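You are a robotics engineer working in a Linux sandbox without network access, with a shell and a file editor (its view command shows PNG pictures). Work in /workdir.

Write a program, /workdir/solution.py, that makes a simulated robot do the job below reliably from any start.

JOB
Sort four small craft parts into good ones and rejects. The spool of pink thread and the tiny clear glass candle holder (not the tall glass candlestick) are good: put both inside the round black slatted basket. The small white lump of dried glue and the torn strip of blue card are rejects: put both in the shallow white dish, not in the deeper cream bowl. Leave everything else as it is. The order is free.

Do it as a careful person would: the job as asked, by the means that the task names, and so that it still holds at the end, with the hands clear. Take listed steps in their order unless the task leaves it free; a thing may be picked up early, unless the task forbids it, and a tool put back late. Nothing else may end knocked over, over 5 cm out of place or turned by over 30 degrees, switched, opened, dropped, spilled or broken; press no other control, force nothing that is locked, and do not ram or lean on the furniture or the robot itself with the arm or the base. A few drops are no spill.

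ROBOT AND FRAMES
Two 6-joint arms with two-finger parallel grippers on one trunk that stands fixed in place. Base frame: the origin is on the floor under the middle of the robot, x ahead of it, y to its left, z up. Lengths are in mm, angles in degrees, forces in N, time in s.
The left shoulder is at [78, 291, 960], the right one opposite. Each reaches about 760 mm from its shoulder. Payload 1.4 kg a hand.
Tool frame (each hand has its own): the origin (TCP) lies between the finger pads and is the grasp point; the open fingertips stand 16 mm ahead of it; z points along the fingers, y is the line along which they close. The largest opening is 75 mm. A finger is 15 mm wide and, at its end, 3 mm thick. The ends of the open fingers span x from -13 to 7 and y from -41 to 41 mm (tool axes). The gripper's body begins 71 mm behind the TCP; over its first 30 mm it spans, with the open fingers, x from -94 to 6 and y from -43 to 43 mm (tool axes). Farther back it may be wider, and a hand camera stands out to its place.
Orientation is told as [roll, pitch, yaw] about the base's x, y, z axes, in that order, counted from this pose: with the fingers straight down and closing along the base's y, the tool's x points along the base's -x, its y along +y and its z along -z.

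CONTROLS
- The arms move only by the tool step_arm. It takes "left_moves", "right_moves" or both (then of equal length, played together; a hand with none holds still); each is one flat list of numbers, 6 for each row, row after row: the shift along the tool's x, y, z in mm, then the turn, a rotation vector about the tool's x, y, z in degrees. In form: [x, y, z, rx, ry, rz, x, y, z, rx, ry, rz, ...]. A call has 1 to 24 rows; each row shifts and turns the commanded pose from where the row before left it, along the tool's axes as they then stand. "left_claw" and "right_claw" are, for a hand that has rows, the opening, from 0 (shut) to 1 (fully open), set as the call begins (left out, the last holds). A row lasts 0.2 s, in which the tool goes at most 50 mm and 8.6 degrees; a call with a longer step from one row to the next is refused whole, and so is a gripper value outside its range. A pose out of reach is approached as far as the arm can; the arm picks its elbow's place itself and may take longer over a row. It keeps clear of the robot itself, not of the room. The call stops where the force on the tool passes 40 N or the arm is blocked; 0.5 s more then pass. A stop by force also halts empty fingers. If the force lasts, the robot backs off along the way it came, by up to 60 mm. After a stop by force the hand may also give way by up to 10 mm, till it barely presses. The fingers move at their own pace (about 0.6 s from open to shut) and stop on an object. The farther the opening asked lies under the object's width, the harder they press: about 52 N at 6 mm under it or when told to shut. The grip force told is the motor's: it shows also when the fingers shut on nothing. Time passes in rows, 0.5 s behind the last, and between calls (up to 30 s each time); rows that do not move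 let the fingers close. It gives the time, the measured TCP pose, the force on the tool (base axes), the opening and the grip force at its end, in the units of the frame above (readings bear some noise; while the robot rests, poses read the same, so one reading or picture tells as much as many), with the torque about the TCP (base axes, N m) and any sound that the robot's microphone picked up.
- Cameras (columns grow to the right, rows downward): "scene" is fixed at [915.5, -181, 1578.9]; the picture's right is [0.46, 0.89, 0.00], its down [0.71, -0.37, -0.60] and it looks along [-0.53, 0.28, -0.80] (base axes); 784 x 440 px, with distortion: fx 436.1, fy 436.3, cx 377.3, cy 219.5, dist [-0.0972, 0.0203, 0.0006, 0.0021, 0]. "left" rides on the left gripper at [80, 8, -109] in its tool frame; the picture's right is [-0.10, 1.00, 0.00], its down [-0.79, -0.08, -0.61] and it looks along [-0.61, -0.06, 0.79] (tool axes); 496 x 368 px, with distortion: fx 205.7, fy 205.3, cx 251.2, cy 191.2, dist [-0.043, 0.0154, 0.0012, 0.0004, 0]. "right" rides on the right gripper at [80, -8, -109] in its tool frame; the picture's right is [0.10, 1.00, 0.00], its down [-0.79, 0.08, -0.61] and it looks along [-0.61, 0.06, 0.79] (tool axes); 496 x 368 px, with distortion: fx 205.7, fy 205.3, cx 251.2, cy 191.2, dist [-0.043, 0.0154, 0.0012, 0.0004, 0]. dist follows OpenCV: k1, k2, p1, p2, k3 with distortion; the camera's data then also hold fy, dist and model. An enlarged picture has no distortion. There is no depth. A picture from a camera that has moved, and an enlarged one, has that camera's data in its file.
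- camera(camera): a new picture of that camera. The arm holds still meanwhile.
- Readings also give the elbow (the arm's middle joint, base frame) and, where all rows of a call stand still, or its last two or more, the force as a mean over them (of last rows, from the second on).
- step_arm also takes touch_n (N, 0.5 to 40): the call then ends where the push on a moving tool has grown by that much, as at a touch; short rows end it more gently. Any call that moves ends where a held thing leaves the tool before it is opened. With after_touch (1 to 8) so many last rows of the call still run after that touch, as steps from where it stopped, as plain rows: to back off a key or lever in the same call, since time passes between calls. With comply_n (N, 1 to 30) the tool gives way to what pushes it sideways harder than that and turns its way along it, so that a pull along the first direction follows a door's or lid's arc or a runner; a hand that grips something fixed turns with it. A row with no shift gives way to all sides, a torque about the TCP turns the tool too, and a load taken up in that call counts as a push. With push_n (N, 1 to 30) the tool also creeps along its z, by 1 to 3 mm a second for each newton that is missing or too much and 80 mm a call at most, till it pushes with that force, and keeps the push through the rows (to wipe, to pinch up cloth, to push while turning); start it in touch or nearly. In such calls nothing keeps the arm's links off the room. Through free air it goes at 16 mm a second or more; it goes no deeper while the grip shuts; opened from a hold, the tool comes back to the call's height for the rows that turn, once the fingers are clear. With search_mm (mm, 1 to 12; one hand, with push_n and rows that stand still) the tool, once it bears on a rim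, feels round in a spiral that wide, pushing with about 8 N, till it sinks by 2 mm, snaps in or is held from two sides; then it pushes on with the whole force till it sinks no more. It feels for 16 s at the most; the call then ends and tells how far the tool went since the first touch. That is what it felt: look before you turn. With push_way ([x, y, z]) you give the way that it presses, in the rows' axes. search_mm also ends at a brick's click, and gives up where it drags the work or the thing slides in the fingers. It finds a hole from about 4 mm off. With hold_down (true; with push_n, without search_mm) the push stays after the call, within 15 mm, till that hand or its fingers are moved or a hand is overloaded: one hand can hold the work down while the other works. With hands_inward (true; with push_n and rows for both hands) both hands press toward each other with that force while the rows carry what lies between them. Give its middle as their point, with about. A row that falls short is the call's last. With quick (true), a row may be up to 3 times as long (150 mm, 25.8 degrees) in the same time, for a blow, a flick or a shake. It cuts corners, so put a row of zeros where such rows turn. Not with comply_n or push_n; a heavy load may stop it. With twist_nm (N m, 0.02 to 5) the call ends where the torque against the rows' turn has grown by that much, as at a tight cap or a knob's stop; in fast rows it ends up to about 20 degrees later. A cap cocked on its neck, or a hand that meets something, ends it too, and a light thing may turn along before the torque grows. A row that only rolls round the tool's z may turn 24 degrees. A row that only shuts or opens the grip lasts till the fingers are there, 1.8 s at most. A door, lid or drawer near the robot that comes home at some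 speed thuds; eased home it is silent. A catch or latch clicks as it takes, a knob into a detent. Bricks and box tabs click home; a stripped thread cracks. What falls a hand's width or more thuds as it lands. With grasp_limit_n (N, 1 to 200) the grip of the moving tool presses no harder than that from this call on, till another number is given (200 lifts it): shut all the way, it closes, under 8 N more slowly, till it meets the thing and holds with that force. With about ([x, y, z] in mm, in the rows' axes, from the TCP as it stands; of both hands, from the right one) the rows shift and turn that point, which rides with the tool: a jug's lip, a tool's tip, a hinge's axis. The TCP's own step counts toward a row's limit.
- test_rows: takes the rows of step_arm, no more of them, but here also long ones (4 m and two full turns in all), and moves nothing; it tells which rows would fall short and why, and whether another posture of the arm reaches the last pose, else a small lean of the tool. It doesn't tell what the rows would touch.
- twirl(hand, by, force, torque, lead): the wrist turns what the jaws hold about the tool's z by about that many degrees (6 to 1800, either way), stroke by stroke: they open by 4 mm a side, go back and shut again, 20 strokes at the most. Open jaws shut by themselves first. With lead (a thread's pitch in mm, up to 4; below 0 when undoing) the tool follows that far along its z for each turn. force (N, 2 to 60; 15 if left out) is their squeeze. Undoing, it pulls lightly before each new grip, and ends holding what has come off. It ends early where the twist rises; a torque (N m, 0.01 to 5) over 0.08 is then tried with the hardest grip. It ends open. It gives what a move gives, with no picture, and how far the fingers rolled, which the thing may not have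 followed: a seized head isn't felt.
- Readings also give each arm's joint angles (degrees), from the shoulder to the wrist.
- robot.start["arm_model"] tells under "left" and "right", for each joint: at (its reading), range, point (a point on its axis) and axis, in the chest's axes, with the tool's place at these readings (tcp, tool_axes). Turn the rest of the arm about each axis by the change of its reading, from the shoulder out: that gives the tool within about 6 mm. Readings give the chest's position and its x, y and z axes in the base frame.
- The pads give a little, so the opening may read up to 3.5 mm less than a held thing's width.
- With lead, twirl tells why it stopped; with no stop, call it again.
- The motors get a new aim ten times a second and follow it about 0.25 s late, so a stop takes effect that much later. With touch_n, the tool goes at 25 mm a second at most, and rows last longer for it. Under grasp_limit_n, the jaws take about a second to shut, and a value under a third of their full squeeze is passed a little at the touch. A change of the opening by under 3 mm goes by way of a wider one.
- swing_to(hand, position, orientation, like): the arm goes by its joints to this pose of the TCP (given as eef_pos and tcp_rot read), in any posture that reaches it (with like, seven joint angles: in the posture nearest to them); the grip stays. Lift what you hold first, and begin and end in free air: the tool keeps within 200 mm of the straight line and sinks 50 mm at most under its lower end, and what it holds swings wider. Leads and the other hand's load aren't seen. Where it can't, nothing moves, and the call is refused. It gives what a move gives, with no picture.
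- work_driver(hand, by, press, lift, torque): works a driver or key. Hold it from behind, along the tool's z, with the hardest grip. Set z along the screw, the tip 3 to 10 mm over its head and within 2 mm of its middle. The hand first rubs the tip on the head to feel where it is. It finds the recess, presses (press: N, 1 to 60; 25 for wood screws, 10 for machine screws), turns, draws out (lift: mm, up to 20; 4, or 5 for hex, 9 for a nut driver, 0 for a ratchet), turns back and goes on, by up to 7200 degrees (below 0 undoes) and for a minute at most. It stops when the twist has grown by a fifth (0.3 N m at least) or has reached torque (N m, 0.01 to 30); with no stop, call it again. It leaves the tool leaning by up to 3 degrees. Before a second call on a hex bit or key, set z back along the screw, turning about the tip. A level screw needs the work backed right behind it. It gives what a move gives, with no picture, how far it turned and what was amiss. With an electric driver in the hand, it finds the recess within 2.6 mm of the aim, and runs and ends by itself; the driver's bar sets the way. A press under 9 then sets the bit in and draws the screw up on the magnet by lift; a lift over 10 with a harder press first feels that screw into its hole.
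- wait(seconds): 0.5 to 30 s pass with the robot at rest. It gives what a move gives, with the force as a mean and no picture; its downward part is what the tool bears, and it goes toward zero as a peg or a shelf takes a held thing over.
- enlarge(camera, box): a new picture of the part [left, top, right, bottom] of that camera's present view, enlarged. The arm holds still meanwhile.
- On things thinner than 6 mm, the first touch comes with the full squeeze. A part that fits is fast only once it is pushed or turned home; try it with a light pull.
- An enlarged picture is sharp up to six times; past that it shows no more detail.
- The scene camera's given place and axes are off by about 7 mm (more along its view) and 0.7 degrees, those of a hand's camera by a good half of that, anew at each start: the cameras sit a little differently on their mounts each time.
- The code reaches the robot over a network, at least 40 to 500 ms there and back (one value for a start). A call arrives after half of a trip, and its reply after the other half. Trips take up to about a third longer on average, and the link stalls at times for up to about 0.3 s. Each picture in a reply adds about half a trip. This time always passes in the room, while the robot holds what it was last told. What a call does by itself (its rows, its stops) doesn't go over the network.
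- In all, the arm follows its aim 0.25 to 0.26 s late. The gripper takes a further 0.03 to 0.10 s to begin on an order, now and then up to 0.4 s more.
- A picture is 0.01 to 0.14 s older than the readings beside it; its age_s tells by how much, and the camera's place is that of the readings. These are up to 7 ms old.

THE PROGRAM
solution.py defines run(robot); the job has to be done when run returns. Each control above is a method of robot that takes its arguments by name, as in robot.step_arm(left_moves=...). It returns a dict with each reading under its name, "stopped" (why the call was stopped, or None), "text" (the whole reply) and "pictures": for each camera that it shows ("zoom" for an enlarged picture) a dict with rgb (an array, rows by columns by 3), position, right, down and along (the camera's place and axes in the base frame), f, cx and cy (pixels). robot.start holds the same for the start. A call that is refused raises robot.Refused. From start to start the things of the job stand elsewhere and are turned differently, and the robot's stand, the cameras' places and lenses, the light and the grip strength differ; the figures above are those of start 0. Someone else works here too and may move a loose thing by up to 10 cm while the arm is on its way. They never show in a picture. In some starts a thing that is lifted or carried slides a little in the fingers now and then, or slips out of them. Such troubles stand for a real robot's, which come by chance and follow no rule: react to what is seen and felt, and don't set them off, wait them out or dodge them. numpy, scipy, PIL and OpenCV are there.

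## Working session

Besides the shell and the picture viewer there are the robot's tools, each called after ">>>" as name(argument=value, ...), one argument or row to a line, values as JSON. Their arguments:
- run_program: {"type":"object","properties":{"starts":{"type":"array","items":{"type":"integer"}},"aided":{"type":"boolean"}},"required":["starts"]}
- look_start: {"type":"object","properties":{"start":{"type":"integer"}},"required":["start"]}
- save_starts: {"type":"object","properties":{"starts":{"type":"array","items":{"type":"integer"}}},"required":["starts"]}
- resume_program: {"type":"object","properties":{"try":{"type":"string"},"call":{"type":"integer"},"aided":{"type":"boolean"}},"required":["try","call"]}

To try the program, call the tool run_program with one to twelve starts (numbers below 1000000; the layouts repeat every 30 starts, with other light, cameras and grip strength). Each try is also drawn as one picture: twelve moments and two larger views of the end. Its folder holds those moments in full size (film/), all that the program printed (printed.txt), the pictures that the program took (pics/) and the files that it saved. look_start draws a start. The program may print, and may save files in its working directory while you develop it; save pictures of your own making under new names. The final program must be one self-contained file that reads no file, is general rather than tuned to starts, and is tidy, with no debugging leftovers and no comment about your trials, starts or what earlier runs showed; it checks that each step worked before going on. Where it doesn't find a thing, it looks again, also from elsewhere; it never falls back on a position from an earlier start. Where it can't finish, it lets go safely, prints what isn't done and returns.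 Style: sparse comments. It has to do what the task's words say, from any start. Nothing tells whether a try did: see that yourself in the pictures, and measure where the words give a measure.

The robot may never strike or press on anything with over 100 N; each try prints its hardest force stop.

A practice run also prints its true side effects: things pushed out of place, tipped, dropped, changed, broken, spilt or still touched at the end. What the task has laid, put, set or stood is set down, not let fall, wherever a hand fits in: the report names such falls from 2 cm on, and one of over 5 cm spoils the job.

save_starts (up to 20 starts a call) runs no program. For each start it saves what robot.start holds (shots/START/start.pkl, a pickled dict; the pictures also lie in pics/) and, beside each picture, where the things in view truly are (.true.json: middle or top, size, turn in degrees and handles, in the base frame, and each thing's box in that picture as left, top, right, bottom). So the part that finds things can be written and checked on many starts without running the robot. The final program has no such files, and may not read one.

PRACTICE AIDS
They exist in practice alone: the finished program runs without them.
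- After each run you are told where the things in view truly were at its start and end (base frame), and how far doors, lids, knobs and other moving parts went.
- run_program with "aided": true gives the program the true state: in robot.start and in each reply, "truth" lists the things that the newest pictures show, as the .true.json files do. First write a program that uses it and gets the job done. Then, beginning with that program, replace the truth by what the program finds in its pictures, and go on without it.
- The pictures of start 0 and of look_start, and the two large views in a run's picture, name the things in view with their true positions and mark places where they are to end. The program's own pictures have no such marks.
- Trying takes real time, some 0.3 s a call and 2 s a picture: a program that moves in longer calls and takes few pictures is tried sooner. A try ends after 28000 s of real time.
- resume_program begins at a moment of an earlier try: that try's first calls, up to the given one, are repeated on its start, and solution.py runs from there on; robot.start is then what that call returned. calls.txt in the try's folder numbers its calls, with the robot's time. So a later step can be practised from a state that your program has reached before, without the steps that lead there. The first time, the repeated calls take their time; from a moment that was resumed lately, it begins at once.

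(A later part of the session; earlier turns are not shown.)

```bash
cd /workdir && cat src/c_view.py src/d_find.py
```

```text
def sample(image, uv):
    count = uv.size // 2
    rows = np.zeros((count // 1024 + 1, 1024, 2), np.float32)
    rows.reshape(-1, 2)[:count] = uv.reshape(-1, 2)
    values = cv2.remap(image, rows, None, cv2.INTER_LINEAR, borderMode=cv2.BORDER_CONSTANT)
    return values.reshape((-1,) + image.shape[2:])[:count].reshape(uv.shape[:-1] + image.shape[2:])


def blur(image, sigma):
    return cv2.GaussianBlur(image, (0, 0), sigma)


def disc(radius):
    size = 2 * int(round(radius)) + 1
    return cv2.getStructuringElement(cv2.MORPH_ELLIPSE, (size, size))


class View:
    """A picture with its camera."""

    def __init__(self, picture):
        self.rgb = np.asarray(picture["rgb"])
        self.position = np.array(picture["position"], float)
        self.axes = self.stated = np.array([picture["right"], picture["down"], picture["along"]], float)
        self.f = np.array([picture["f"], picture.get("fy", picture["f"])])
        self.centre = np.array([picture["cx"], picture["cy"]])
        self.dist = picture.get("dist", np.zeros(5))
        self.size = np.array(self.rgb.shape[1::-1])
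        self.clear = np.zeros(self.rgb.shape[:2], np.float32)
        self.clear[4:-4, 4:-4] = 1

    def moved(self, pivot, twist, shift):
        view, Q = copy.copy(self), turn(twist)
        view.position, view.axes = pivot + shift + Q @ (self.position - pivot), self.axes @ Q.T
        return view

    def enlarged(self, picture):
        """An enlarged picture of the same camera, placed and masked as this one is."""
        view = View(picture)
        view.position, view.axes = self.position, view.axes @ self.stated.T @ self.axes
        pixels = np.stack(np.meshgrid(*map(np.arange, view.size)), -1)
        view.clear *= sample(self.clear, self.project(self.position + view.ray(pixels))) > 0.99
        return view

    def patch(self, at, size, along=None):
        """The picture of a camera in the same place that faces the point, at a fixed scale there."""
        view, half = copy.copy(self), int(size * SCALE / 2)
        along = at - self.position if along is None else along
        right = np.cross(self.axes[1], along)
        view.axes = np.array([axis / norm(axis) for axis in (right, np.cross(along, right), along)])
        view.f, view.dist = np.full(2, SCALE * view.depth(at)), np.zeros(5)
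        view.centre = half - SCALE * view.axes[:2] @ (at - self.position)
        offsets = np.stack(np.meshgrid(*[np.arange(-half, half + 1) / SCALE] * 2), -1)
        uv = self.project(at + offsets @ view.axes[:2])
        shrink = self.f[0] / norm(at - self.position) / SCALE
        view.rgb = sample(blur(self.rgb, 0.4 * shrink) if shrink > 1.5 else self.rgb, uv)
        view.clear = np.float32(sample(self.clear, uv) > 0.99)
        return view

    def ray(self, uv):
        return (uv - self.centre) / self.f @ self.axes[:2] + self.axes[2]

    def ground(self, uv, z):
        """Where the ray through a pixel of an undistorted picture meets that height."""
        ray = self.ray(uv)
        return self.position + ray * (z - self.position[2]) / min(ray[2], -0.05)

    def depth(self, points):
        return (points - self.position) @ self.axes[2]

    def overlooks(self, spots):
        """Those spots of the table that it sees, and not at a grazing angle."""
        steep = (norm(spots - self.position) < 2 * (self.position[2] - TABLE)) & (self.depth(spots) > 40)
        return spots[steep & (np.abs(2 * self.project(spots) / self.size - 1).max(1) < 1.1)]

    def project(self, points):
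        d = (points - self.position) @ self.axes.T
        x, y = (np.clip(d[..., i] / np.maximum(d[..., 2], 1e-3), -4, 4) for i in (0, 1))
        k1, k2, p1, p2, _ = self.dist
        r2 = x * x + y * y
        k = 1 + r2 * (k1 + r2 * k2)
        u = x * k + 2 * p1 * x * y + p2 * (r2 + 2 * x * x)
        v = y * k + 2 * p2 * x * y + p1 * (r2 + 2 * y * y)
        return np.stack([u, v], -1) * self.f + self.centre

    def mask(self, *bodies):
        """The pixels that these convex bodies cover."""
        image = np.zeros(self.clear.shape, np.uint8)
        for points in bodies:
            points = points[self.depth(points) > 5]
            if len(points):
                cv2.fillConvexPoly(image, cv2.convexHull(np.int32(16 * self.project(points))), 1, shift=4)
        return image

    def without(self, bodies, margin):
        view = copy.copy(self)
        for points in bodies:
            width = min(margin * self.f[0] / norm(points - self.position).mean(), 25)
            view.clear = view.clear * (1 - cv2.dilate(self.mask(points), disc(width)))
        return view

    def outline(self, points, spacing):
        """Evenly spaced points on a convex thing's outline, with the outward normals in the picture."""
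        points = points[self.depth(points) > 0.3 * norm(points - self.position)]
        if len(points) < 10:
            return np.zeros((0, 3)), np.zeros((0, 2))
        uv = self.project(points)
        ring = cv2.convexHull(uv.astype(np.float32), returnPoints=False)[:, 0]
        ring = np.append(ring, ring[0])
        run = np.concatenate([[0], np.cumsum(norm(np.diff(points[ring], axis=0)))])
        at = np.arange(0, run[-1], spacing)
        here, ahead = (np.column_stack([np.interp(s, run, c) for c in points[ring].T]) for s in (at, at + 0.5))
        tangent = self.project(ahead) - self.project(here)
        normals = tangent[:, ::-1] * [1, -1] / (norm(tangent)[:, None] + 1e-9)
        return here, normals * np.sign(np.median(((self.project(here) - uv.mean(0)) * normals).sum(1)))

    def relief(self, kind, distance):
        """A picture in which that container is higher than its surroundings."""
        red = np.log(blur(self.rgb[..., 0].astype(np.float32), 0.7) + 12)
        if kind == "dish":
            return red
        return cv2.morphologyEx(-red, cv2.MORPH_CLOSE, disc(min(5 * self.f[0] / distance, 16)))


def edge_points(relief, clear, uv, normals, reach, least):
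    """The steepest outward fall near each point, and whether there is one."""
    offsets = np.arange(-reach, reach + 0.01, 0.25)
    line = uv[:, None] + offsets[:, None] * normals[:, None]
    fall = sample(relief, line - normals[:, None]) - sample(relief, line + normals[:, None])
    fall *= sample(clear, line) > 0.99
    best = (fall * (1 - 0.4 * (offsets / reach) ** 2)).argmax(1)
    rows = np.arange(len(uv))
    return line[rows, best], (fall[rows, best] > least) & (best > 0) & (best < len(offsets) - 1)


def jacobian(function, x):
    base = function(x)
    return np.stack([(function(x + 0.05 * e) - base) / 0.05 for e in np.eye(len(x))], -1)


def align(outlines, place, spread, clear, least=0.12):
    """Finds the parameters with which `place(x, i, points)` lays outline i on the edges of its relief.

    Each outline is (function of x giving points and normals, relief). Gives x and each outline's match.
    """
    rng = np.random.default_rng(0)
    x = np.zeros(len(spread))
    for scale, width in ((1.2, 3.0), (0.6, 2.5), (0.35, 1.5), (0.2, 1.0)):
        trials = rng.normal(size=(2500, len(x))) * spread * scale * rng.uniform(0.3, 1, (2500, 1))
        trials[0] = 0
        score = -0.15 * (((x + trials) / spread) ** 2).sum(1)
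        for i, (curve, relief) in enumerate(outlines):
            points, normals = curve(x)
            if len(points):
                uv = place(x, i, points) + np.einsum("nij,tj->tni", jacobian(lambda y: place(y, i, points), x), trials)
                soft, step = blur(relief, width), 1.3 * width * normals
                fall = np.clip(sample(soft, uv - step) - sample(soft, uv + step), -least, 3 * least) - least
                score += (fall * (sample(clear, uv) > 0.99)).sum(1) / (3 * least)
        x = x + trials[score.argmax()]
    match = np.zeros(len(outlines))
    for reach in (5, 4, 3, 2.5, 2.5):
        found = []
        for i, (curve, relief) in enumerate(outlines):
            points, normals = curve(x)
            seen = sample(clear, place(x, i, points)) > 0.99 if len(points) else np.zeros(0, bool)
            match[i] = 0
            if seen.sum() >= 12:
                points, normals = points[seen], normals[seen]
                uv = place(x, i, points)
                edges, good = edge_points(relief, clear, uv, normals, reach, least)
                match[i] = (good & (norm(edges - uv) < 1.6)).mean()
                if good.mean() > 0.4:
                    found.append((i, points[good], normals[good], edges[good]))
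        if not found:
            break

        def misfit(y):
            # The points of one outline err together, so each outline counts as 20 of them at most.
            gaps = [((place(y, i, P) - edges) * n).sum(1) / (0.3 * reach) for i, P, n, edges in found]
            terms = [np.sign(g) * np.sqrt(np.log1p(g * g) * min(20 / len(g), 1)) for g in gaps]
            return np.concatenate(terms + [y / spread])

        x = least_squares(misfit, x, max_nfev=15).x
    return x, match


def fit_mount(view, p, R):
    """How far the hand camera sits from its stated place, from the outline of the open fingers."""
    outer = np.array([(7, 40.3, 15), (7, 42.5, 3), (7, 44.7, -10), (7, 57.2, -40)])
    inner = np.array([(-7.5, 38, 15), (-18, 38, 3), (-26, 38, -10)])
    relief = -np.log(blur(view.rgb[..., 0].astype(np.float32), 0.6) + 12)

    def place(x, _, points):
        return view.project(carried(p, R, points - x))

    def finger(side):
        points, normals = [[7.2, 39 * side, 16]], [[0, -1]]
        for edge, outward in ((outer, side), (inner, -side)):
            edge = edge * [1, side, 1]
            for a, b in zip(edge, edge[1:]):
                du, dv = np.diff(place(0, 0, np.array([a, b])), axis=0)[0]
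                points += [a + (b - a) * t for t in np.arange(0.06, 1, 0.125)]
                normals += [np.array([dv, -du]) / np.hypot(du, dv) * np.sign(dv) * outward] * 8
        return lambda x: (np.array(points), np.array(normals))

    x, match = align([(finger(side), relief) for side in (-1, 1)], place, np.full(3, 4.0), view.clear, 0.07)
    return x, match.min()


def fit_containers(view, pivot, containers, spread):
    """The camera's twist and shift that lay the containers on their pictures; their own shifts and matches."""
    def camera(x):
        return view.moved(pivot, x[:3], x[3:6])

    def slide(x, i):
        return np.append(x[6 + 2 * i:8 + 2 * i], 0)

    def place(x, i, points):
        return camera(x).project(points + slide(x, i))

    def curve(i):
        def outline(x):
            points, normals = camera(x).outline(containers[i].points() + slide(x, i), 5)
            sharp = (points[:, 2] > TABLE + 20) | (containers[i].kind == "basket")  # the dish's foot is in its shade
            return points[sharp] - slide(x, i), normals[sharp]
        return outline

    outlines = [(curve(i), view.relief(c.kind, norm(c.at - view.position))) for i, c in enumerate(containers)]
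    x, match = align(outlines, place, np.asarray(spread, float), view.clear)
    return x[:3], x[3:6], [slide(x, i) for i in range(len(containers))], match


def peaks(spots, score, count, apart):
    """The best spots that lie at least so far apart."""
    chosen = []
    score = score.copy()
    while len(chosen) < count and len(score) and score.max() > 0:
        chosen.append(score.argmax())
        score[norm(spots - spots[chosen[-1]]) < apart] = 0
    return chosen


def find_container(view, kind, spots):
    """The container among these spots of the table whose outline and colour fit best, or None."""
    radius, height = WALLS[kind][1]
    ring = level(np.arange(0, 360, 7.5))
    spots = view.overlooks(spots)
    if not len(spots):
        return None
    relief = blur(view.relief(kind, np.median(norm(spots - view.position))), 1.0)
    inner, outer = (view.project(spots[:, None] + r * ring + height * UP) for r in (radius - 5, radius + 6))
    fall = np.clip(sample(relief, inner) - sample(relief, outer), -0.2, 0.3)
    score = (fall * (sample(view.clear, inner) * sample(view.clear, outer) > 0.99)).mean(1)
    found = []
    for i in peaks(spots, score - 0.07, 4, 40):
        thing = Thing(kind, spots[i])
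        _, _, slides, match = fit_containers(view, thing.at, [thing], [0.01] * 6 + [5, 5])
        thing.at += slides[0]
        thing.score = match[0] + 2 * score[i]
        if match[0] < 0.7:
            continue
        if kind == "dish":
            inside = view.project(thing.at + revolve([(45, 15), (25, 5)]))
            colours = sample(view.rgb, inside)[sample(view.clear, inside) > 0.99]
            red, _, blue = (np.median(colours, axis=0) if len(colours) else np.zeros(3)) + 10.0
            thing.score += np.log(blue / 200) + 2 * min(np.log(blue / red), -0.15)
        if thing.score > 0.3:
            found.append(thing)
    return max(found, key=lambda thing: thing.score, default=None)
```

```bash
cd /workdir && cat src/d_parts.py src/e_plan.py
```

```text
def ramp(values, low, high):
    return np.clip((values - low) / (high - low), 0, 1)


def channels(patch):
    return np.log(blur(patch.rgb.astype(np.float32), 0.8) + 8).transpose(2, 0, 1)


def glitter(image, usable):
    """Fine detail that runs in all directions, as the facets of glass show it."""
    detail = blur(np.abs(image - blur(image, 2.5)), 1.2)
    grain = np.percentile(detail[usable], 30) if usable.any() else 1.0
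    detail = ramp(detail, 1.5 * grain + 0.003, 3 * grain + 0.04) * usable
    angle = 2 * np.arctan2(*np.gradient(image))
    cos, sin, total = (blur(np.float32(detail * v), 3.5 * SCALE) for v in (np.cos(angle), np.sin(angle), 1))
    return detail * ramp(np.hypot(cos, sin) / (total + 0.01), 0.85, 0.55)


def cues(patch):
    """For each sign of a part, how strongly each pixel shows it."""
    red, green, blue = channels(patch)
    seen = patch.clear > 0
    grey = np.where(seen, patch.rgb[..., 1], np.median(patch.rgb[..., 1][seen])).astype(np.uint8)
    light = green - np.log(cv2.medianBlur(grey, 85) + np.float32(8))
    foreign = (np.hypot(red - green - 0.22, blue - green + 0.14) > 0.21) | (light > 0.5) | (light < -0.9)
    solid = cv2.morphologyEx(np.uint8(foreign | ~seen), cv2.MORPH_OPEN, disc(2.5 * SCALE))
    bare = (cv2.dilate(solid, disc(3 * SCALE)) == 0) & seen
    signs = {
        "pink": ramp(red + blue - 2 * green, 0.3, 0.5) * ramp(red - green, 0.3, 0.45) * ramp(red - green, 1.1, 0.9),
        "blue": ramp(blue - red, -0.15, 0.1),
        "pale": ramp(light, 0.1, 0.5) * ramp(red - green, 0.42, 0.3) * ramp(blue - green, 0.1, 0),
        "thin": ramp(cv2.morphologyEx(green, cv2.MORPH_TOPHAT, disc(4)), 0.03, 0.2),
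        "busy": np.where(bare, glitter(green, bare), 0.3),
    }
    signs = {name: np.float32(np.where(seen, image, 0.3)) for name, image in signs.items()}
    return signs | {"vivid": np.float32(ramp(red - green, 0.45, 0.55) * seen)}


def around(mask, near, far):
    distance = cv2.distanceTransform(1 - mask, cv2.DIST_L2, 3) / SCALE
    return np.uint8((distance > near) & (distance < far))


def pattern(patch, part):
    """What a part shows in a patch, as terms of weight, sign and mask."""
    def mask(*bodies):
        return patch.mask(*map(part.points, bodies))

    def contrast(weight, sign, inside, near=0.5, far=6):
        return [(weight, sign, inside), (-weight, sign, around(inside, near, far))]

    if part.kind == "card":
        return contrast(1, "blue", mask(part.shape), far=9)
    if part.kind == "spool":
        thread, *ends = (lay(body) if part.lying else body for body in SPOOL)
        end = mask(min(ends, key=lambda body: norm(part.points(body).mean(0) - patch.position)))
        return contrast(0.8, "pink", mask(thread) & ~end, far=9) + [(0.25, "pale", end)]
    if part.kind == "glue":
        strings = mask(*(np.vstack([a + 0.6 * BALL, b + 0.6 * BALL]) for a, b in STRINGS))
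        whole = strings | mask(*(lobe[:3] + lobe[3] * BALL for lobe in LOBES))
        return contrast(0.7, "pale", whole) + contrast(0.7, "thin", strings, 0.7, 3) + [(-1.2, "vivid", around(whole, 0, 7))]
    whole = mask(revolve([(14.5, 0), (17.5, 27)]))
    rim, foot = (mask(revolve([(r, z)])) - mask(revolve([(r - 4.5, z)])) for r, z in ((17.5, 26), (14.5, 2)))
    return [(0.6, "busy", whole), (0.7, "busy", rim | foot), (-1.3, "busy", around(whole, 1, 8)), (-0.6, "pale", whole)]


def fit_part(view, guess, turns, lying=False):
    """The part's best place within about 15 mm of the guess, scored by how well it matches there."""
    middle = guess.at + guess.shape[:, 2].mean() * UP
    patch = view.patch(middle, 130 if guess.kind == "card" else 110)
    best = Thing(guess.kind, guess.at, score=0)
    if patch.clear.mean() < 0.2:
        return best
    signs, trim = cues(patch), int(15 * SCALE)

    def mean(image, mask):
        mask = np.float32(mask[trim:-trim, trim:-trim])
        return cv2.matchTemplate(image, mask, cv2.TM_CCORR) / max(mask.sum(), 150)

    for yaw in turns:
        part = Thing(guess.kind, guess.at, yaw, lying, guess.at[2] - TABLE)
        score = sum(weight * mean(signs[sign], mask) for weight, sign, mask in pattern(patch, part))
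        _, part.score, _, where = cv2.minMaxLoc(score)
        part.at = part.at + patch.ground(patch.centre + where - trim, middle[2]) - middle
        best = part if part.score > best.score else best
    return best


def match_part(view, guess):
    turns = {"card": np.arange(0, 180, 10), "glue": np.arange(0, 360, 10)}.get(guess.kind, [0])
    part = fit_part(view, guess, turns)
    if guess.kind == "spool":
        lying = fit_part(view, guess, np.arange(0, 180, 15), lying=True)
        part = lying if lying.score > part.score + 0.03 else part
    return fit_part(view, part, part.yaw + np.arange(-6, 7, 3) if len(turns) > 1 or part.lying else [0], part.lying)


def find_parts(view, kind, spots):
    """Every likely sighting of that part at these spots of the table."""
    spots = view.overlooks(spots)
    spots = spots[sample(view.clear, view.project(spots + 12 * UP)) > 0.99]
    if len(spots) < 20:
        return []
    plan = view.patch((spots.min(0) + spots.max(0)) / 2 + 12 * UP, np.ptp(spots, axis=0).max() + 60, along=-UP)
    shown = cv2.resize(cues(plan)[SIGNS[kind]], None, fx=0.25, fy=0.25, interpolation=cv2.INTER_AREA)
    score = sample(blur(shown, 2 * SCALE) - 0.7 * blur(shown, 6 * SCALE), plan.project(spots + 12 * UP) / 4)
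    return [match_part(view, Thing(kind, spots[i])) for i in peaks(spots, score - 0.17, 5, 35)]


def find_inside(view, kind, container):
    """The part as it lies in the container that is its goal, or None."""
    (foot, floor), (rim, top), _ = WALLS[container.kind]
    patch = view.patch(container.at + 15 * UP, 170)
    inside = patch.mask(container.points(revolve([(rim - 7, top)]))) * np.uint8(patch.clear)
    bottom = inside & patch.mask(container.points(revolve([(foot - 2, floor)])))
    if bottom.sum() < 500:
        return None
    signs, (red, green, _) = cues(patch), channels(patch)
    red = blur(red, 0.8)

    def beside(other):
        return 1 - cv2.dilate(cv2.morphologyEx(np.uint8(other), cv2.MORPH_OPEN, disc(2 * SCALE)), disc(4 * SCALE))

    spool = np.uint8((signs["pink"] > 0.5) | (red > np.median(red[bottom > 0]) + 1.2))
    if kind == "glass":
        shown = (cv2.morphologyEx(red, cv2.MORPH_TOPHAT, disc(5 * SCALE)) > 0.25) * bottom * beside(spool)
    elif kind == "spool":
        shown = cv2.erode(spool, disc(3.5 * SCALE)) * inside
    elif kind == "glue":
        shown = glitter(green, inside * beside(signs["blue"] > 0.5) > 0)
    else:
        shown = signs["blue"] * cv2.dilate(inside, disc(5 * SCALE))
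    shown = cv2.morphologyEx(np.uint8(shown > 0.5), cv2.MORPH_CLOSE, disc(3 * SCALE))
    window = disc((SHAPES[kind][:, 0].max() + 3) * SCALE)
    _, area, _, where = cv2.minMaxLoc(blur(cv2.filter2D(shown / SCALE ** 2, -1, window), SCALE))
    if area < LEAST_AREA[kind]:
        return None
    part = Thing(kind, patch.ground(np.array(where), TABLE + floor + SHAPES[kind][:, 2].mean()), floor=floor)
    if kind in ("card", "spool"):
        part = match_part(view, part)
    return part if container.holds(part) else None


def cheapest(cost, penalty):
    """The candidate with the least sum of both; the dear penalty is worked out only as far as needed."""
    best, least = None, np.inf
    order = np.argsort(cost)
    for start in range(0, len(order), 200):
        batch = order[start:start + 200]
        if cost[batch[0]] >= least:
            break
        total = cost[batch] + penalty(batch)
        if total.min() < least:
            best, least = batch[total.argmin()], total.min()
    return best


def crowding(p, R, gap, obstacles, wanted):
    """Penalty for a hand that comes down to these poses with less room than wanted."""
    points = carried(p, R, hand_points(gap))
    room = np.min([clearance(points + lift * UP, obstacles) for lift in (0, 25)], axis=0)
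    room = np.minimum(room, points[:, hand_points(gap)[:, 2] < -50, 2].min(1) - TABLE - 12)
    return np.where(room < 0.3 * wanted, np.inf, 25 * np.maximum(1 - room / wanted, 0) ** 2)


def plan_grasp(arm, part, obstacles, goal):
    """Pose and opening with which to take the part, leaning as far as the reach to its goal calls for."""
    outward = bearing(part.at - arm.base)
    far = np.clip((norm((goal.at - arm.base)[:2]) - 590) / 90, 0, 1)
    narrow = OPENING[part.kind] - np.array([0, 10])
    height, ahead = (np.interp(far, [0, 1], v) for v in GRIP_AT["glue" if part.lying else part.kind])
    if goal.kind == "dish" or part.lying:
        freedom = 50 if part.kind == "glue" else 30
        skew, flip, tilt, lean, gap = grid(np.linspace(-1, 1, 11), [0, 180], np.arange(0, 51, 5), np.arange(-30, 31, 5), narrow)
        heading = part.yaw + flip + freedom * skew
        cost = 4 * np.abs(skew) + 11 * skew ** 2 + 0.9 * np.abs(lean) + 0.15 * np.abs(tilt - 12 - 13 * far)
    else:
        swing, tilt, lean, gap, extra = grid(np.arange(-100, 101, 10), np.arange(0, 61, 5), np.arange(-20, 21, 10), narrow, [0, 5])
        heading, ahead = outward + swing, ahead + extra[:, None]
        cost = 0.6 * np.abs(lean) + 0.25 * np.abs(tilt - 22 - 23 * far) + 2 * extra
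    cost += 0.04 * np.abs(wrap(heading - outward)) + 0.4 * (narrow[0] - gap)
    R = attitude(heading, tilt, lean)
    cost += np.minimum(0.3 * norm(rotvec(R @ arm.pose()[1].T)), 3)
    p = part.at + height * UP - ahead * R[..., 2]
    lowest = p[:, 2] + 16 * R[:, 2, 2] + np.minimum(7 * R[:, 2, 0], -5 * R[:, 2, 0]) - (gap / 2 + 3) * np.abs(R[:, 2, 1])
    p[:, 2] += np.maximum(part.at[2] + 1 - lowest, 0)
    cost[~arm.reaches(p, R, slack=1)] = np.inf
    cost += 8 * ~arm.reaches(p, R, slack=5)

    def penalty(i):
        wide, slim = (crowding(p[i], R[i], g, obstacles, 11) for g in narrow)
        return np.where(gap[i] == narrow[0], wide, slim)

    best = cheapest(cost, penalty)
    return None if best is None else (p[best], R[best], gap[best])


def plan_release(arm, held, upright, gap, goal, obstacles, earlier=None):
    """The pose that sets the held points down in the container as low and as upright as the reach allows.

    Also gives the search's parameters; handed in again as `earlier`, they are only refined.
    """
    outward = bearing(goal.at - arm.base)
    facing = bearing(upright[:, 1]) - 90
    rng = np.random.default_rng(0)
    middle, scales = ([-10, 0, 0, 5, 10], (1.0, 0.4, 0.15)) if earlier is None else (earlier, (0.12,))
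    sorted_parts = [thing for thing in obstacles if thing is not goal and goal.holds(thing)]
    others = [thing for thing in obstacles if thing not in sorted_parts]
    fingers = np.vstack([finger_points(gap, -1), finger_points(gap, 1)])
    aside = 0 if sorted_parts else 12
    resting = goal.surface(goal.at) + (held @ upright[2]).mean() - (held @ upright[2]).min()
    plan = None
    for scale in scales:
        x = middle + scale * rng.normal(size=(6000, 5)) * [22, 22, 45, 14, 16]
        x[0], x[:, 4] = middle, np.maximum(x[:, 4], 0)
        out, left, swing, tilt, lift = x.T
        R = turn(tilt[:, None] * level(outward - 90)) @ turn((outward + swing - facing)[:, None] * UP) @ upright
        spot = goal.at + out[:, None] * level(outward) + left[:, None] * level(outward + 90)
        p = spot - (R @ held.mean(0))
        points = carried(p, R, held)
        rise = (goal.surface(points) - points[..., 2]).max(1) + lift
        p, points = p + rise[:, None] * UP, points + rise[:, None, None] * UP
        fall = points[..., 2].mean(1) - resting
        sideways = np.abs(((spot - goal.at) * R[..., 1]).sum(1))
        cost = fall + 2 * np.maximum(fall - 35, 0) + 0.25 * np.abs(tilt) + 0.02 * np.abs(swing)
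        cost += 0.8 * np.maximum(aside - sideways, 0) + 0.05 * np.hypot(out, left)
        rim = WALLS[goal.kind][1][0] - norm((points - goal.at)[..., :2]).max(1)
        cost += 0.2 * np.maximum(14 - rim, 0) ** 2
        cost[~arm.reaches(p, R, slack=2) | (rim < 7)] = np.inf

        def penalty(i):
            inside = np.concatenate([points[i], carried(p[i], R[i], fingers)], axis=1)
            beside = np.clip(6 - clearance(inside, sorted_parts), 0, 12)
            return crowding(p[i], R[i], gap, others, 9 if goal.kind == "basket" else 4) + 0.2 * beside ** 2

        best = cheapest(cost, penalty)
        if best is not None:
            middle, plan = x[best], (p[best], R[best], x[best])
    return plan


def route(arm, goal, body, obstacles, pace):
    """A path to the pose that keeps the given points of the hand over everything on the way."""
    path = [arm.commanded()] + arm.arc(arm.commanded(), goal, pace)
    points = carried(np.array([p for p, _ in path]), np.array([R for _, R in path]), body)
    lifts = np.maximum(TABLE + 60 - points[..., 2].min(1), 0)
    for _ in range(15):
        lifts += 8 * (clearance(points + lifts[:, None, None] * UP, obstacles) < 28)
    steps = np.arange(len(path))
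    lifts = (lifts - 0.5 * pace * np.maximum(np.abs(steps[:, None] - steps) - 1, 0)).max(1)
    return [arm.above(p, R, lift) for (p, R), lift in zip(path, lifts)] + [goal]
```

```bash
cd /workdir && cat src/f_job.py src/z_dev.py build.py
```

```text
class Job:
    def __init__(self, robot):
        self.robot, self.arm = robot, Arm(robot, "right")
        self.things, self.sorted, self.released = {}, set(), set()
        self.mounts, self.registered, self.mistaken = [], False, []
        self.load = self.source = None
        out, left = grid(np.arange(0, 900, 4), np.arange(-150, 900, 4))
        spots = np.column_stack([out, left, 0 * out])
        spots = spots[(norm(spots) > 250) & (np.abs(bearing(spots) - 35) < 45)]
        self.spots = spots + [*self.arm.base[:2], TABLE]

    def within(self, centre, radius):
        return self.spots[norm((self.spots - centre)[:, :2]) < radius]

    def obstacles(self, but=None):
        return [thing for thing in self.things.values() if thing is not but]

    def covering(self, p, R):
        """The convex bodies of the hand and its load at that pose."""
        gap = self.arm.gap
        bodies = [finger_points(gap, -1), finger_points(gap, 1), body_points(gap)]
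        return [carried(p, R, body) for body in bodies + ([] if self.load is None else [self.load])]

    def scene(self):
        view = View(self.robot.camera(camera="scene")["pictures"]["scene"])
        return view.without([carried(*self.arm.pose(), hand_points(self.arm.gap))], 5)

    def enlarge(self, camera, view, points):
        uv = view.project(points)
        half = min(np.max(np.ptp(uv, axis=0) / view.size), 1) * view.size / 2
        middle = np.clip((uv.min(0) + uv.max(0)) / 2, half, view.size - half)
        box = [int(v) for v in (*(middle - half), *(middle + half))]
        return view.enlarged(self.robot.enlarge(camera=camera, box=box)["pictures"]["zoom"])

    def look(self):
        """A picture of the hand camera, placed on the map by the containers; this also places the arm."""
        arm = self.arm
        p, R = arm.reading()
        view = View(self.robot.camera(camera="right")["pictures"]["right"])
        if arm.gap > FULL_GAP - 1:
            mount, match = fit_mount(view, p, R)
            if match > 0.7:
                self.mounts.append(mount)
        if self.mounts:
            view.position += R @ np.median(self.mounts, axis=0)
        view = view.without(self.covering(p, R), 3).moved(p, arm.twist, arm.shift)
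        containers = [self.things[kind] for kind in WALLS if kind in self.things]
        turning, shifting, sliding = (1.5, [3.5] * 3, 1.5) if self.registered else (3, [14, 14, 6], 4)
        pivot = arm.pose()[0]
        twist, shift, slides, match = fit_containers(view, pivot, containers, [turning] * 3 + shifting + [sliding] * 4)
        matched = [container.kind for container, share in zip(containers, match) if share > 0.75]
        if matched:
            arm.twist, arm.shift = rotvec(turn(twist) @ turn(arm.twist)), arm.shift + shift
            view = view.moved(pivot, twist, shift)
            for container, slide in zip(containers, slides):
                container.at += slide
            self.registered |= len(matched) == len(WALLS)
        self.follow(view, [kind for kind in WALLS if kind not in matched])
        return view, matched

    def follow(self, view, kinds=WALLS, slack=15):
        """Finds containers that are unknown or have been moved by more than the slack; true if there were any."""
        changed = False
        for kind in kinds:
            old = self.things.get(kind)
            found = find_container(view, kind, self.within(old.at, 130) if old else self.within(self.arm.base, REACH[kind]))
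            if found and not (old and norm(found.at - old.at) < slack):
                self.things[kind], changed = found, True
                for part in self.sorted & set(self.things):
                    if GOALS[part] == kind:
                        self.things[part].at += found.at - old.at
        return changed

    def masked(self, view, kind):
        """The view without what could be taken for that part."""
        hidden = {"basket", GOALS[kind]} | self.sorted
        return view.without([thing.points() for name, thing in self.things.items() if name in hidden], 3)

    def sight(self, view, kind, spots):
        found = find_parts(self.masked(view, kind), kind, spots)
        return [part for part in found if part.score > LEAST_SCORE[kind]]

    def note(self, parts):
        for part in parts:
            if part.kind not in self.things or part.score > self.things[part.kind].score:
                self.things[part.kind] = part

    def survey(self, kinds):
        """Looks for the parts all over the table, in enlarged pictures of the scene camera."""
        whole = self.scene()
        self.follow(whole)
        area = [*self.arm.base[:2], TABLE] + np.vstack([r * level(np.arange(5, 70, 5)) for r in (330, 720)])
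        low, high = (np.clip(f(whole.project(area), axis=0), 0, whole.size) for f in (np.min, np.max))
        tile = whole.size / 3.2
        counts = np.ceil((high - low - 25) / (tile - 25)).astype(int)
        for corner in zip(*grid(*(np.linspace(a, max(b, 0), n) for a, b, n in zip(low, high - tile, counts)))):
            box = [int(v) for v in (*corner, *np.minimum(corner + tile, whole.size))]
            view = whole.enlarged(self.robot.enlarge(camera="scene", box=box)["pictures"]["zoom"])
            for kind in kinds:
                self.note(part for part in self.sight(view, kind, self.within(self.arm.base, REACH["part"]))
                          if not any(wrong.kind == kind and norm(wrong.at - part.at) < 20 for wrong in self.mistaken))

    def travel(self, p, R):
        body = hand_points(self.arm.gap) if self.load is None else np.vstack([hand_points(self.arm.gap), self.load])
        pace = 35 if self.load is None else 20
        return self.arm.play(route(self.arm, (p, R), body, self.obstacles(), pace))

    def look_over(self, target):
        heading = bearing(target - self.arm.base)
        self.travel(*self.arm.above(target - 100 * level(heading), attitude(heading, 20), 170))
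        view, _ = self.look()
        for kind in set(GOALS) - set(self.things) - self.sorted:
            self.note(self.sight(view, kind, self.within(self.arm.base, REACH["part"])))

    def search(self, kind):
        """Looks for a thing from the scene camera and then from all over the table."""
        if kind not in self.things:
            self.survey([kind] if kind in GOALS else [])
        for radius, heading in ((560, 55), (560, 35), (560, 15), (700, 20), (700, 35), (670, 52)):
            if kind not in self.things:
                self.look_over([*self.arm.base[:2], TABLE] + radius * level(heading))
        return kind in self.things

    def spot(self, kind):
        """Places the part anew by the hand camera; false if it is nowhere near."""
        view, _ = self.look()
        old = self.things.pop(kind)
        close = self.enlarge("right", view, old.points(revolve([(55, 0), (45, 40)])))
        part = match_part(self.masked(close, kind), old)
        if part.score > LEAST_SCORE[kind] - 0.12 and norm(part.at - old.at) < 25:
            self.note([part])
        else:
            self.mistaken.append(old)
            self.note(self.sight(view, kind, self.within(old.at, 140)))
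        if kind in self.things:
            part, dish = self.things[kind], self.things["dish"]
            part.at[2] = dish.surface(part.at) if dish.holds(part) else TABLE
        return kind in self.things

    def approach(self, kind):
        """Comes down over the part in two steps, looking for it at each; gives the pose to grip it in, or None."""
        arm, last, low = self.arm, None, False
        for _ in range(8):
            part = self.things[kind]
            plan = plan_grasp(arm, part, self.obstacles(part), self.things[GOALS[kind]])
            if plan is None:
                return None
            p, R, gap = plan
            if last is None or not alike(last, (p, R)):
                self.travel(*arm.above(p, R, 70))
                low = False
            elif low:
                return p, R
            else:
                arm.grip(gap)
                arm.steer(*arm.above(p, R, 34))
                low = True
            last = p, R
            if not self.spot(kind):
                return None

    def holding(self, kind):
        return WIDTH[kind][0] < self.arm.gap < WIDTH[kind][1]

    def let_go(self, gap, height):
        """Opens the fingers and draws them off upward."""
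        arm = self.arm
        self.load = None
        arm.grip(gap, 3)
        arm.move(*arm.above(*arm.pose(), height), pace=10)
        arm.grip(FULL_GAP, 3)

    def pick(self, kind):
        arm = self.arm
        pose = self.approach(kind)
        if pose and arm.descend(*pose, (18, 1)):
            if kind in ("card", "glue"):
                arm.settle(WIDTH[kind][1] + 2, SQUEEZE[kind])
            arm.grip(0, 7, grasp_limit_n=SQUEEZE[kind])
            if self.holding(kind):
                p, R = self.source = arm.pose()
                self.load = (self.things.pop(kind).points() - p) @ R
                arm.move(*arm.above(p, R, 50), pace=4)
                arm.rest()
                if self.holding(kind):
                    self.released.discard(kind)
                    return True
        self.let_go(OPENING[kind], 60)
        return False

    def lower(self, p, R, lift):
        """Lowers the load to the pose; false if something is in the way or a container has been moved."""
        to_rim, inside = (lift - 15, lift - 35), [height for height in (48, 25, 12, 0) if height < lift - 40]
        return all(self.arm.descend(p + 1.5 * UP, R, heights) and not self.follow(self.scene()) for heights in (to_rim, inside))

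    def hover(self, kind, gap):
        """Carries the load over its goal and looks at that; gives the pose to let go in and the height over it."""
        arm = self.arm

        def plan(earlier=None):
            return plan_release(arm, self.load, self.source[1], gap, self.things[GOALS[kind]], self.obstacles(), earlier)

        goal, first = self.things[GOALS[kind]], plan()
        if first is None:
            return None
        p, R, parameters = first
        lift = max(TABLE + WALLS[goal.kind][1][1] + 40 - carried(p, R, self.load)[:, 2].min(), 50)
        if self.travel(*arm.above(p, R, lift)):
            if goal.kind not in self.look()[1]:
                self.follow(self.scene())
            if self.things[goal.kind] is goal and (final := plan(parameters)):
                return *final[:2], lift

    def place(self, kind):
        """Sets the held part down in its goal, or else back where it came from."""
        arm = self.arm
        gap = arm.gap + 10
        for _ in range(6):
            pose = self.hover(kind, gap)
            arm.rest()
            if pose and self.holding(kind):
                if self.lower(*pose):
                    if self.holding(kind):
                        self.released.add(kind)
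                    return self.let_go(gap, pose[2] + 15)
                arm.move(*arm.above(*arm.pose(), 40), pace=10)
            if not self.holding(kind):
                break
        self.put_back()

    def put_back(self):
        if self.load is not None and self.arm.gap > 4:
            self.travel(*self.arm.above(*self.source, 60))
            self.arm.descend(*self.source, (35, 18, 1))
        self.let_go(self.arm.gap + 12, 60)

    def withdraw(self):
        if norm((self.arm.pose()[0] - self.arm.base)[:2]) > 250:
            self.travel(*self.arm.tucked())
        self.arm.park()

    def inspect(self, kinds):
        """Those of the parts that are seen in their goals once the arm is out of the way."""
        self.withdraw()
        whole, seen = self.scene(), set()
        self.follow(whole, slack=0)
        for name in sorted({GOALS[kind] for kind in kinds}):
            goal = self.things[name]
            view = self.enlarge("scene", whole, goal.points())
            for kind in kinds:
                if GOALS[kind] == name and (part := find_inside(view, kind, goal)):
                    self.things[kind] = part
                    seen.add(kind)
        return seen

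    def sort(self, kind):
        """Brings one part to its goal. One that was let go in there and shows nowhere else counts as hidden in it."""
        for _ in range(3):
            if not self.search(kind):
                return kind in self.released
            if self.pick(kind):
                self.place(kind)
            self.things.pop(kind, None)
            if self.inspect([kind]):
                return True
        return False

    def review(self):
        """Takes back as sorted whatever has got out of its goal again."""
        doubtful = self.sorted - self.inspect(self.sorted)
        if doubtful:
            self.things = {kind: thing for kind, thing in self.things.items() if kind not in doubtful}
            self.survey(doubtful)
            self.sorted -= doubtful & set(self.things)

    def work(self):
        self.survey(GOALS)
        Arm(self.robot, "left").park()
        if not all(self.search(kind) for kind in WALLS):
            return
        middle = np.mean([self.things[kind].at for kind in WALLS], axis=0)
        self.look_over(middle - 60 * level(bearing(middle - self.arm.base)))
        for _ in range(3):
            for kind in GOALS:
                if kind not in self.sorted and self.sort(kind):
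                    self.sorted.add(kind)
            self.review()
            if len(self.sorted) == len(GOALS):
                break


def run(robot):
    job = Job(robot)
    try:
        job.work()
    except robot.Refused as refusal:
        print(f"Stopped by a refused call: {refusal}")
        job.put_back()
    job.withdraw()
    for kind, goal in GOALS.items():
        if kind not in job.sorted:
            print(f"Not done: the {kind} is not in the {goal}.")


import pickle, traceback, time as _time
np.set_printoptions(precision=1, suppress=True, linewidth=220, legacy='1.25')
NAMES = dict(spool='thread spool', glass='small glass candle holder', glue='dried glue wad', card='torn card scrap', dish='trinket dish', basket='round slatted basket')
TRUTH, VIEWS, JOB = {}, [], []
_print = print


def print(*a):
    if str(a[0]).startswith(('Not done', 'Stopped')): _print(*a)
    _print(*a, file=_LOG, flush=True)


class Spy:
    def __init__(s, robot):
        s.r, s.start, s.Refused, s.n = robot, robot.start, robot.Refused, 0
        s.take(robot.start)

    def take(s, reply):
        for t in reply.get('truth', []):
            old = TRUTH.get(t['name'])
            held = JOB and JOB[0].load is not None and t['name'] == NAMES.get(JOB[0].kind)
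            if old and 'centre' in t and norm(np.array(t['centre']) - old['centre']) > 4 and not held:
                print('  MOVED', t['name'], old['centre'], t['centre'], 'call', s.n)
            TRUTH[t['name']] = t
        if reply.get('stopped'):
            print('  STOP call', s.n, reply['stopped'])
        if 'out of reach' in reply.get('text', ''):
            print('  SHORT call', s.n, [l for l in reply['text'].splitlines() if 'out of reach' in l][0][60:300], reply.get('right_joint angles'))
        return reply

    def __getattr__(s, name):
        def call(**kw):
            s.n += 1
            return s.take(getattr(s.r, name)(**kw))
        return call


def offset():
    job = JOB[0]
    d = [(job.things[k].at - TRUTH[NAMES[k]]['centre']) * [1, 1, 0] for k in WALLS if k in job.things and NAMES[k] in TRUTH]
    return np.zeros(3) if not d else min(d, key=norm) if norm(d[0] - d[-1]) > 12 else np.mean(d, 0)


def show(part):
    if part is None: return 'none'
    t = TRUTH.get(NAMES[part.kind]); s = '%s %.2f at %s yaw %d%s' % (part.kind, part.score, part.at[:2].round(), part.yaw, ' lying' * part.lying)
    if t:
        s += ' err %s' % (part.at - t['centre'] - offset())[:2]
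        if part.kind in ('card', 'glue'): s += ' eyaw %d' % wrap(part.yaw - t['yaw'] - 110 * (part.kind == 'glue'), 180)
    return s


def state(tag):
    job = JOB[0]; a = job.arm; q, Q = a.pose(); st = a.state; t = TRUTH.get(NAMES.get(job.kind))
    tips = carried(q, Q, np.vstack([finger_points(a.gap, 1), finger_points(a.gap, -1)]))[:, 2].min() - TABLE
    print('  %-7s #%d' % (tag, job.robot.n), 'tips %.1f' % tips, 'cmd', a.commanded()[0] - q, 'F', np.array(st['right_wrist_force']), 'gap', a.gap, st['right_grip_force'],
          *(('obj(tool)', (t['centre'] + offset() - q) @ Q, 'z', t['centre'][2], 'tilt', t['tilt']) if t else ()))


def keep(tag, view, kind):
    job = JOB[0]
    if any(v['view']['rgb'] is view.rgb for v in VIEWS[-3:]): return
    d = dict(view.__dict__); d['clear'] = np.uint8(d['clear'])
    VIEWS.append(dict(view=d, tag=tag, truth=copy.deepcopy(TRUTH), offset=offset(), args=(kind,), kind=job.kind, held=job.load is not None, sorted=set(job.sorted),
                      things={k: (t.at.copy(), t.yaw, t.lying, t.score) for k, t in job.things.items()}, call=job.robot.n, pose=job.arm.pose(), gap=job.arm.gap))


def hook(owner, name, before=None, after=None):
    get, put = (owner.get, owner.__setitem__) if isinstance(owner, dict) else (lambda n: getattr(owner, n), lambda n, v: setattr(owner, n, v))
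    f = get(name)
    def g(*a, **k):
        if before: before(*a, **k)
        r = f(*a, **k)
        if after: after(r, *a, **k)
        return r
    put(name, g)


def _pick(job, kind):
    job.kind = kind; print('PICK', kind, job.arm.state['time'], show(job.things[kind]))
def _plan(r, arm, part, *a):
    if r is None: print('! no grasp plan', show(part))
    else:
        q = arm.joints(*r[:2])[0]; print('  plan tilt %d yaw %d roll %d gap %d r %d' % (q[3], q[4], q[5], r[2], norm((part.at - arm.base)[:2])), 'skew %d' % wrap(bearing(r[1][:, 1]) - 90 - part.yaw, 180))
def _spot(r, job, kind):
    print('  spot' if r else '! lost', show(job.things.get(kind)), '(close %s)' % LAST[0])
LAST = ['']
def _match(r, view, guess):
    if view.f[0] > 300 and view.position[2] < 1200: LAST[0] = '%.2f' % r.score; keep('close', view, guess.kind)
def _look(r, job):
    keep('hand', r[0], None); print('  look #%d' % job.robot.n, r[1], 'twist', job.arm.twist, 'shift', job.arm.shift - offset(), 'mounts', len(job.mounts))
def _sight(r, job, view, kind, spots):
    keep('sight', view, kind)
    for p in r: print('  sight', show(p))
def _inside(r, view, kind, c):
    keep('inside', view, kind); print('  inside' if r else '! not inside', kind, show(r))
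def _follow(r, job, view, *a, **k):
    if r and not k and job.robot.n > 1: print('! follow #%d' % job.robot.n, 'scene' if view.position[2] > 1200 else 'hand', [show(job.things[k]) for k in WALLS if k in job.things])

G = globals()
hook(Job, 'pick', _pick, lambda r, *a: state('picked' if r else '! failed'))
hook(G, 'plan_grasp', None, _plan)
hook(G, 'plan_release', None, lambda r, arm, held, up, gap, goal, *a: print('  fall %d' % (carried(r[0], r[1], held)[:, 2].mean() - goal.surface(goal.at) - (held @ up[2]).mean() + (held @ up[2]).min()), r[2]) if r else print('! no release plan'))
hook(G, 'match_part', None, _match)
hook(G, 'find_inside', None, _inside)
hook(Job, 'spot', None, _spot)
hook(Job, 'look', None, _look)
hook(Job, 'sight', None, _sight)
hook(Job, 'follow', None, _follow)
hook(Job, 'survey', lambda job, kinds: print('SURVEY', list(kinds)))
hook(Job, 'look_over', lambda job, t: print('OVER', t))
hook(Job, 'put_back', lambda job: state('! putback'))
hook(Job, 'lower', None, lambda r, *a: state('lowered' if r else '! notlowered'))
hook(Arm, 'grip', lambda a, gap, *r, **k: gap == 0 and state('down'), lambda r, a, gap, *x, **k: gap == 0 and state('shut'))
hook(Arm, 'settle', lambda a, *g: setattr(a, 'n0', 0), lambda r, a, *g: a.n0 > 1 and state('! eased'))
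hook(Arm, 'land', None, lambda r, a: (setattr(a, 'n0', a.n0 + 1), state('landed')))
hook(Arm, 'descend', None, lambda r, a, p, R, h: r or state('! heldup %s' % (h,)))
hook(Job, '__init__', None, lambda r, job, robot: (JOB.append(job), setattr(job, 'kind', None)))
_run = run


def run(robot):
    global _LOG
    _LOG = open('dev.txt', 'w')
    try:
        _run(Spy(robot))
    except Exception:
        traceback.print_exc(file=__import__('sys').stdout); print(traceback.format_exc())
    pickle.dump(VIEWS, open('views.pkl', 'wb'))
    print('end cpu %d' % _time.process_time())
import sys,glob
files=sorted(glob.glob('/workdir/src/*.py'))
if 'final' in sys.argv: files=[f for f in files if 'z_dev' not in f]
s=''.join(open(f).read() for f in files)
s+=''.join(open(f).read() for f in sys.argv[1:] if f.endswith('.py'))
open('/workdir/solution.py','w').write(s);compile(s,'s','exec');print(len(s.splitlines()),'lines')
```

```bash
cd /workdir && cat lib.py t_cont.py brief.py; cat t_find.py; ls runs | tail -30; ls shots/19 shots/19/pics
```

```text
import glob,pickle,sys,time
exec(''.join(open(f).read() for f in sorted(glob.glob('/workdir/src/*.py')) if 'z_dev' not in f))
np.set_printoptions(precision=1, suppress=True, linewidth=220, legacy='1.25')
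NAMES = dict(spool='thread spool', glass='small glass candle holder', glue='dried glue wad', card='torn card scrap', dish='trinket dish', basket='round slatted basket')
def views(r):
    V=pickle.load(open(f'/workdir/runs/{r}/views.pkl','rb'))
    for v in V:
        w=View.__new__(View); w.__dict__.update(v['view']); w.clear=np.float32(w.clear); v['view']=w
    return V
import os
def allruns(*pre): return [r for r in sorted(os.listdir('/workdir/runs')) if os.path.exists(f'/workdir/runs/{r}/views.pkl') and r[:3] not in('010','014','015') and (not pre or r[:3] in pre)]
import time,sys,glob
exec(''.join(open(f).read() for f in ['src/a_geometry.py','src/b_arm.py','src/c_view.py','src/d_find.py']).replace("        if match[0] > 0.7:","        DBG.append((thing.at[:2].round(),round(score[i],2),round(match[0],2),round(thing.score,2)))\n        if match[0] > 0.7:"))
from common import load,truth
from dev import SP,GL,WD,CD,DI,BK
np.set_printoptions(precision=1,suppress=True,linewidth=200,legacy='1.25')
x,y=grid(np.arange(200,950,4),np.arange(-450,400,4));spots=np.c_[x,y,x*0+TABLE]
r=norm(spots[:,:2]-[60,-300]);spots=spots[(r>330)&(r<880)]
for s in range(40):
    T=truth(s,'scene');v=View(load(s)['pictures']['scene']);t=time.time();out=''
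    for k,n in(('dish',DI),('basket',BK)):
        DBG=[];c=find_container(v,k,spots)
        out+=f"{k} {(c.at-T[n]['centre'])[:2] if c else None} {[d[1:] for d in DBG if d[2]>.7]} | "
    print(s,out,'%.1f'%(time.time()-t))
import sys,re,glob,os
runs=[]
for a in sys.argv[1:]: runs+=sorted(glob.glob(f'/workdir/runs/{a}*'),key=lambda s:int(s.split('start')[-1]))
for r in runs:
    out=[]
    for l in open(f'{r}/dev.txt'):
        l=l.strip()
        if l.startswith('PICK'): out.append('\n   '+l.split()[1].upper())
        elif l.startswith('SURVEY') and out: out.append('survey')
        elif l.startswith('OVER') and out: out.append('over')
        elif 'MOVED' in l:
            n=[float(x) for x in re.findall(r'-?\d+\.\d+',l)];w=l.split('[')[0].split()
            out.append('mv:%s(%d,%d,%d)#%s'%({'holder':'glass','scrap':'card'}.get(w[-1],w[-1]),n[3]-n[0],n[4]-n[1],n[5]-n[2],l.split()[-1]))
        elif 'STOP' in l: out.append('STOP#'+l.split()[2]+('left' if 'left the' in l else l[14:90]))
        elif 'SHORT' in l: out.append('SHORT#'+l.split()[2])
        elif l.startswith('fall'): out.append('f'+l.split()[1])
        elif l.startswith('spot'): out.append('s'+l.split()[2]+('' if 'err' not in l else '(%d,%d)'%tuple(float(x) for x in l.split('err [')[1].split(']')[0].split())))
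        elif l.startswith('picked'): out.append('g'+l.split('gap ')[1].split()[0])
        elif l.startswith('! notl'): out.append('!notlowered')
        elif l.startswith(('! held','! fail','! putb','! eased')): out.append('!'+l.split()[1]+'#'+l.split('#')[1].split()[0]+' gap'+l.split('gap ')[1].split()[0])
        elif l.startswith(('!','Traceback','Not done','Stopped')): out.append(l[:150])
    print(os.path.basename(r),' '.join(out))
from lib import *
from multiprocessing import Pool
cv2.setNumThreads(1)
x,y=grid(np.arange(150,950,4),np.arange(-500,450,4)); S=np.column_stack([x,y,TABLE+0*x])
d=S-[60,-300,TABLE]; S=S[(norm(d)>250)&(norm(d)<780)&(bearing(d)>-10)&(bearing(d)<80)]
def one(r):
    out=[]
    for i,v in enumerate(views(r)):
        w=v['view']
        if v['held'] or v['args']==(None,) and v['kind'] not in v['sorted']: continue
        mode='zoom' if w.size[0]>600 else 'hand'
        w.clear=w.clear.copy()
        for k in WALLS:
            t=v['truth'].get(NAMES[k])
            if t: w=w.without([Thing(k,t['centre']+v['offset']).points()],3)
        t0=time.time(); F=[p for k in GOALS for p in find_parts(w,k,S)]; t0=time.time()-t0
        for kind in GOALS:
            t=v['truth'].get(NAMES[kind]); c=t['centre']+v['offset'] if t else np.zeros(3)
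            uv=w.project(c); dd=w.depth(c)
            vis=t and kind not in v['sorted'] and dd>40 and norm(c-w.position)<1.9*(w.position[2]-TABLE) and w.f[0]/dd>.7 and (sample(w.clear,w.project(c+revolve([(20,0)],8)))>.99).all()
            C=[p for p in F if p.kind==kind]
            good=[p for p in C if norm((p.at-c)[:2])<22]
            def tile(at,p,tag):
                P=w.patch(np.append(at[:2],TABLE+12),90); im=P.rgb[...,::-1].copy(); im[P.clear==0]//=2
                if p: cv2.drawContours(im,cv2.findContours(pattern(P,p)[0][2],0,1)[0],-1,(0,255,0),1)
                cv2.putText(im,f'{r[1:3]}_{r[9:]}:{i} {tag} {p.score if p else 0:.2f}',(1,10),0,0.35,(0,255,255),1); return im
            if vis:
                p=max(good,key=lambda p:p.score,default=None)
                out.append((kind,mode,True,p.score if p else 0,tile(c,p,'T'+('L' if p and p.lying else '')),t0))
            for p in C:
                if norm((p.at-c)[:2])>40: out.append((kind,mode,False,p.score,tile(p.at,p,'F'),t0))
    return out
R=sum(Pool(2).map(one,allruns(*sys.argv[1:])),[])
np.set_printoptions(precision=2); rows=[]
print('time',np.mean([x[5] for x in R]))
for kind in GOALS:
    for mode in('zoom','hand'):
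        a=[x[3] for x in R if x[:3]==(kind,mode,True)]; b=[x[3] for x in R if x[:3]==(kind,mode,False)]+[0]
        print(kind,mode,len(a),'true',np.sort(a)[:8],np.median(a).round(2),'false',np.sort(b)[::-1][:8])
    T=sorted([x for x in R if x[0]==kind and x[2]],key=lambda x:x[3])[:11]; Fa=sorted([x for x in R if x[0]==kind and not x[2]],key=lambda x:-x[3])[:11]
    for L in(T,Fa): rows.append(np.hstack([x[4] for x in L]+[T[0][4]*0]*(11-len(L))))
cv2.imwrite('o.png',np.vstack(rows))
012_start10
012_start15
012_start16
012_start24
012_start27
012_start29
012_start3
012_start8
013_start0
013_start24
013_start3
013_start8
014_start0
015_start0
016_start0
016_start9
017_start15
017_start19
017_start24
017_start27
017_start3
017_start5
018_start0
018_start15
018_start19
018_start24
018_start27
019_start0
019_start24
019_start27
shots/19:
pics
start.pkl

shots/19/pics:
000_left.json
000_left.png
000_left.true.json
000_right.json
000_right.png
000_right.true.json
000_scene.json
000_scene.png
000_scene.true.json
```

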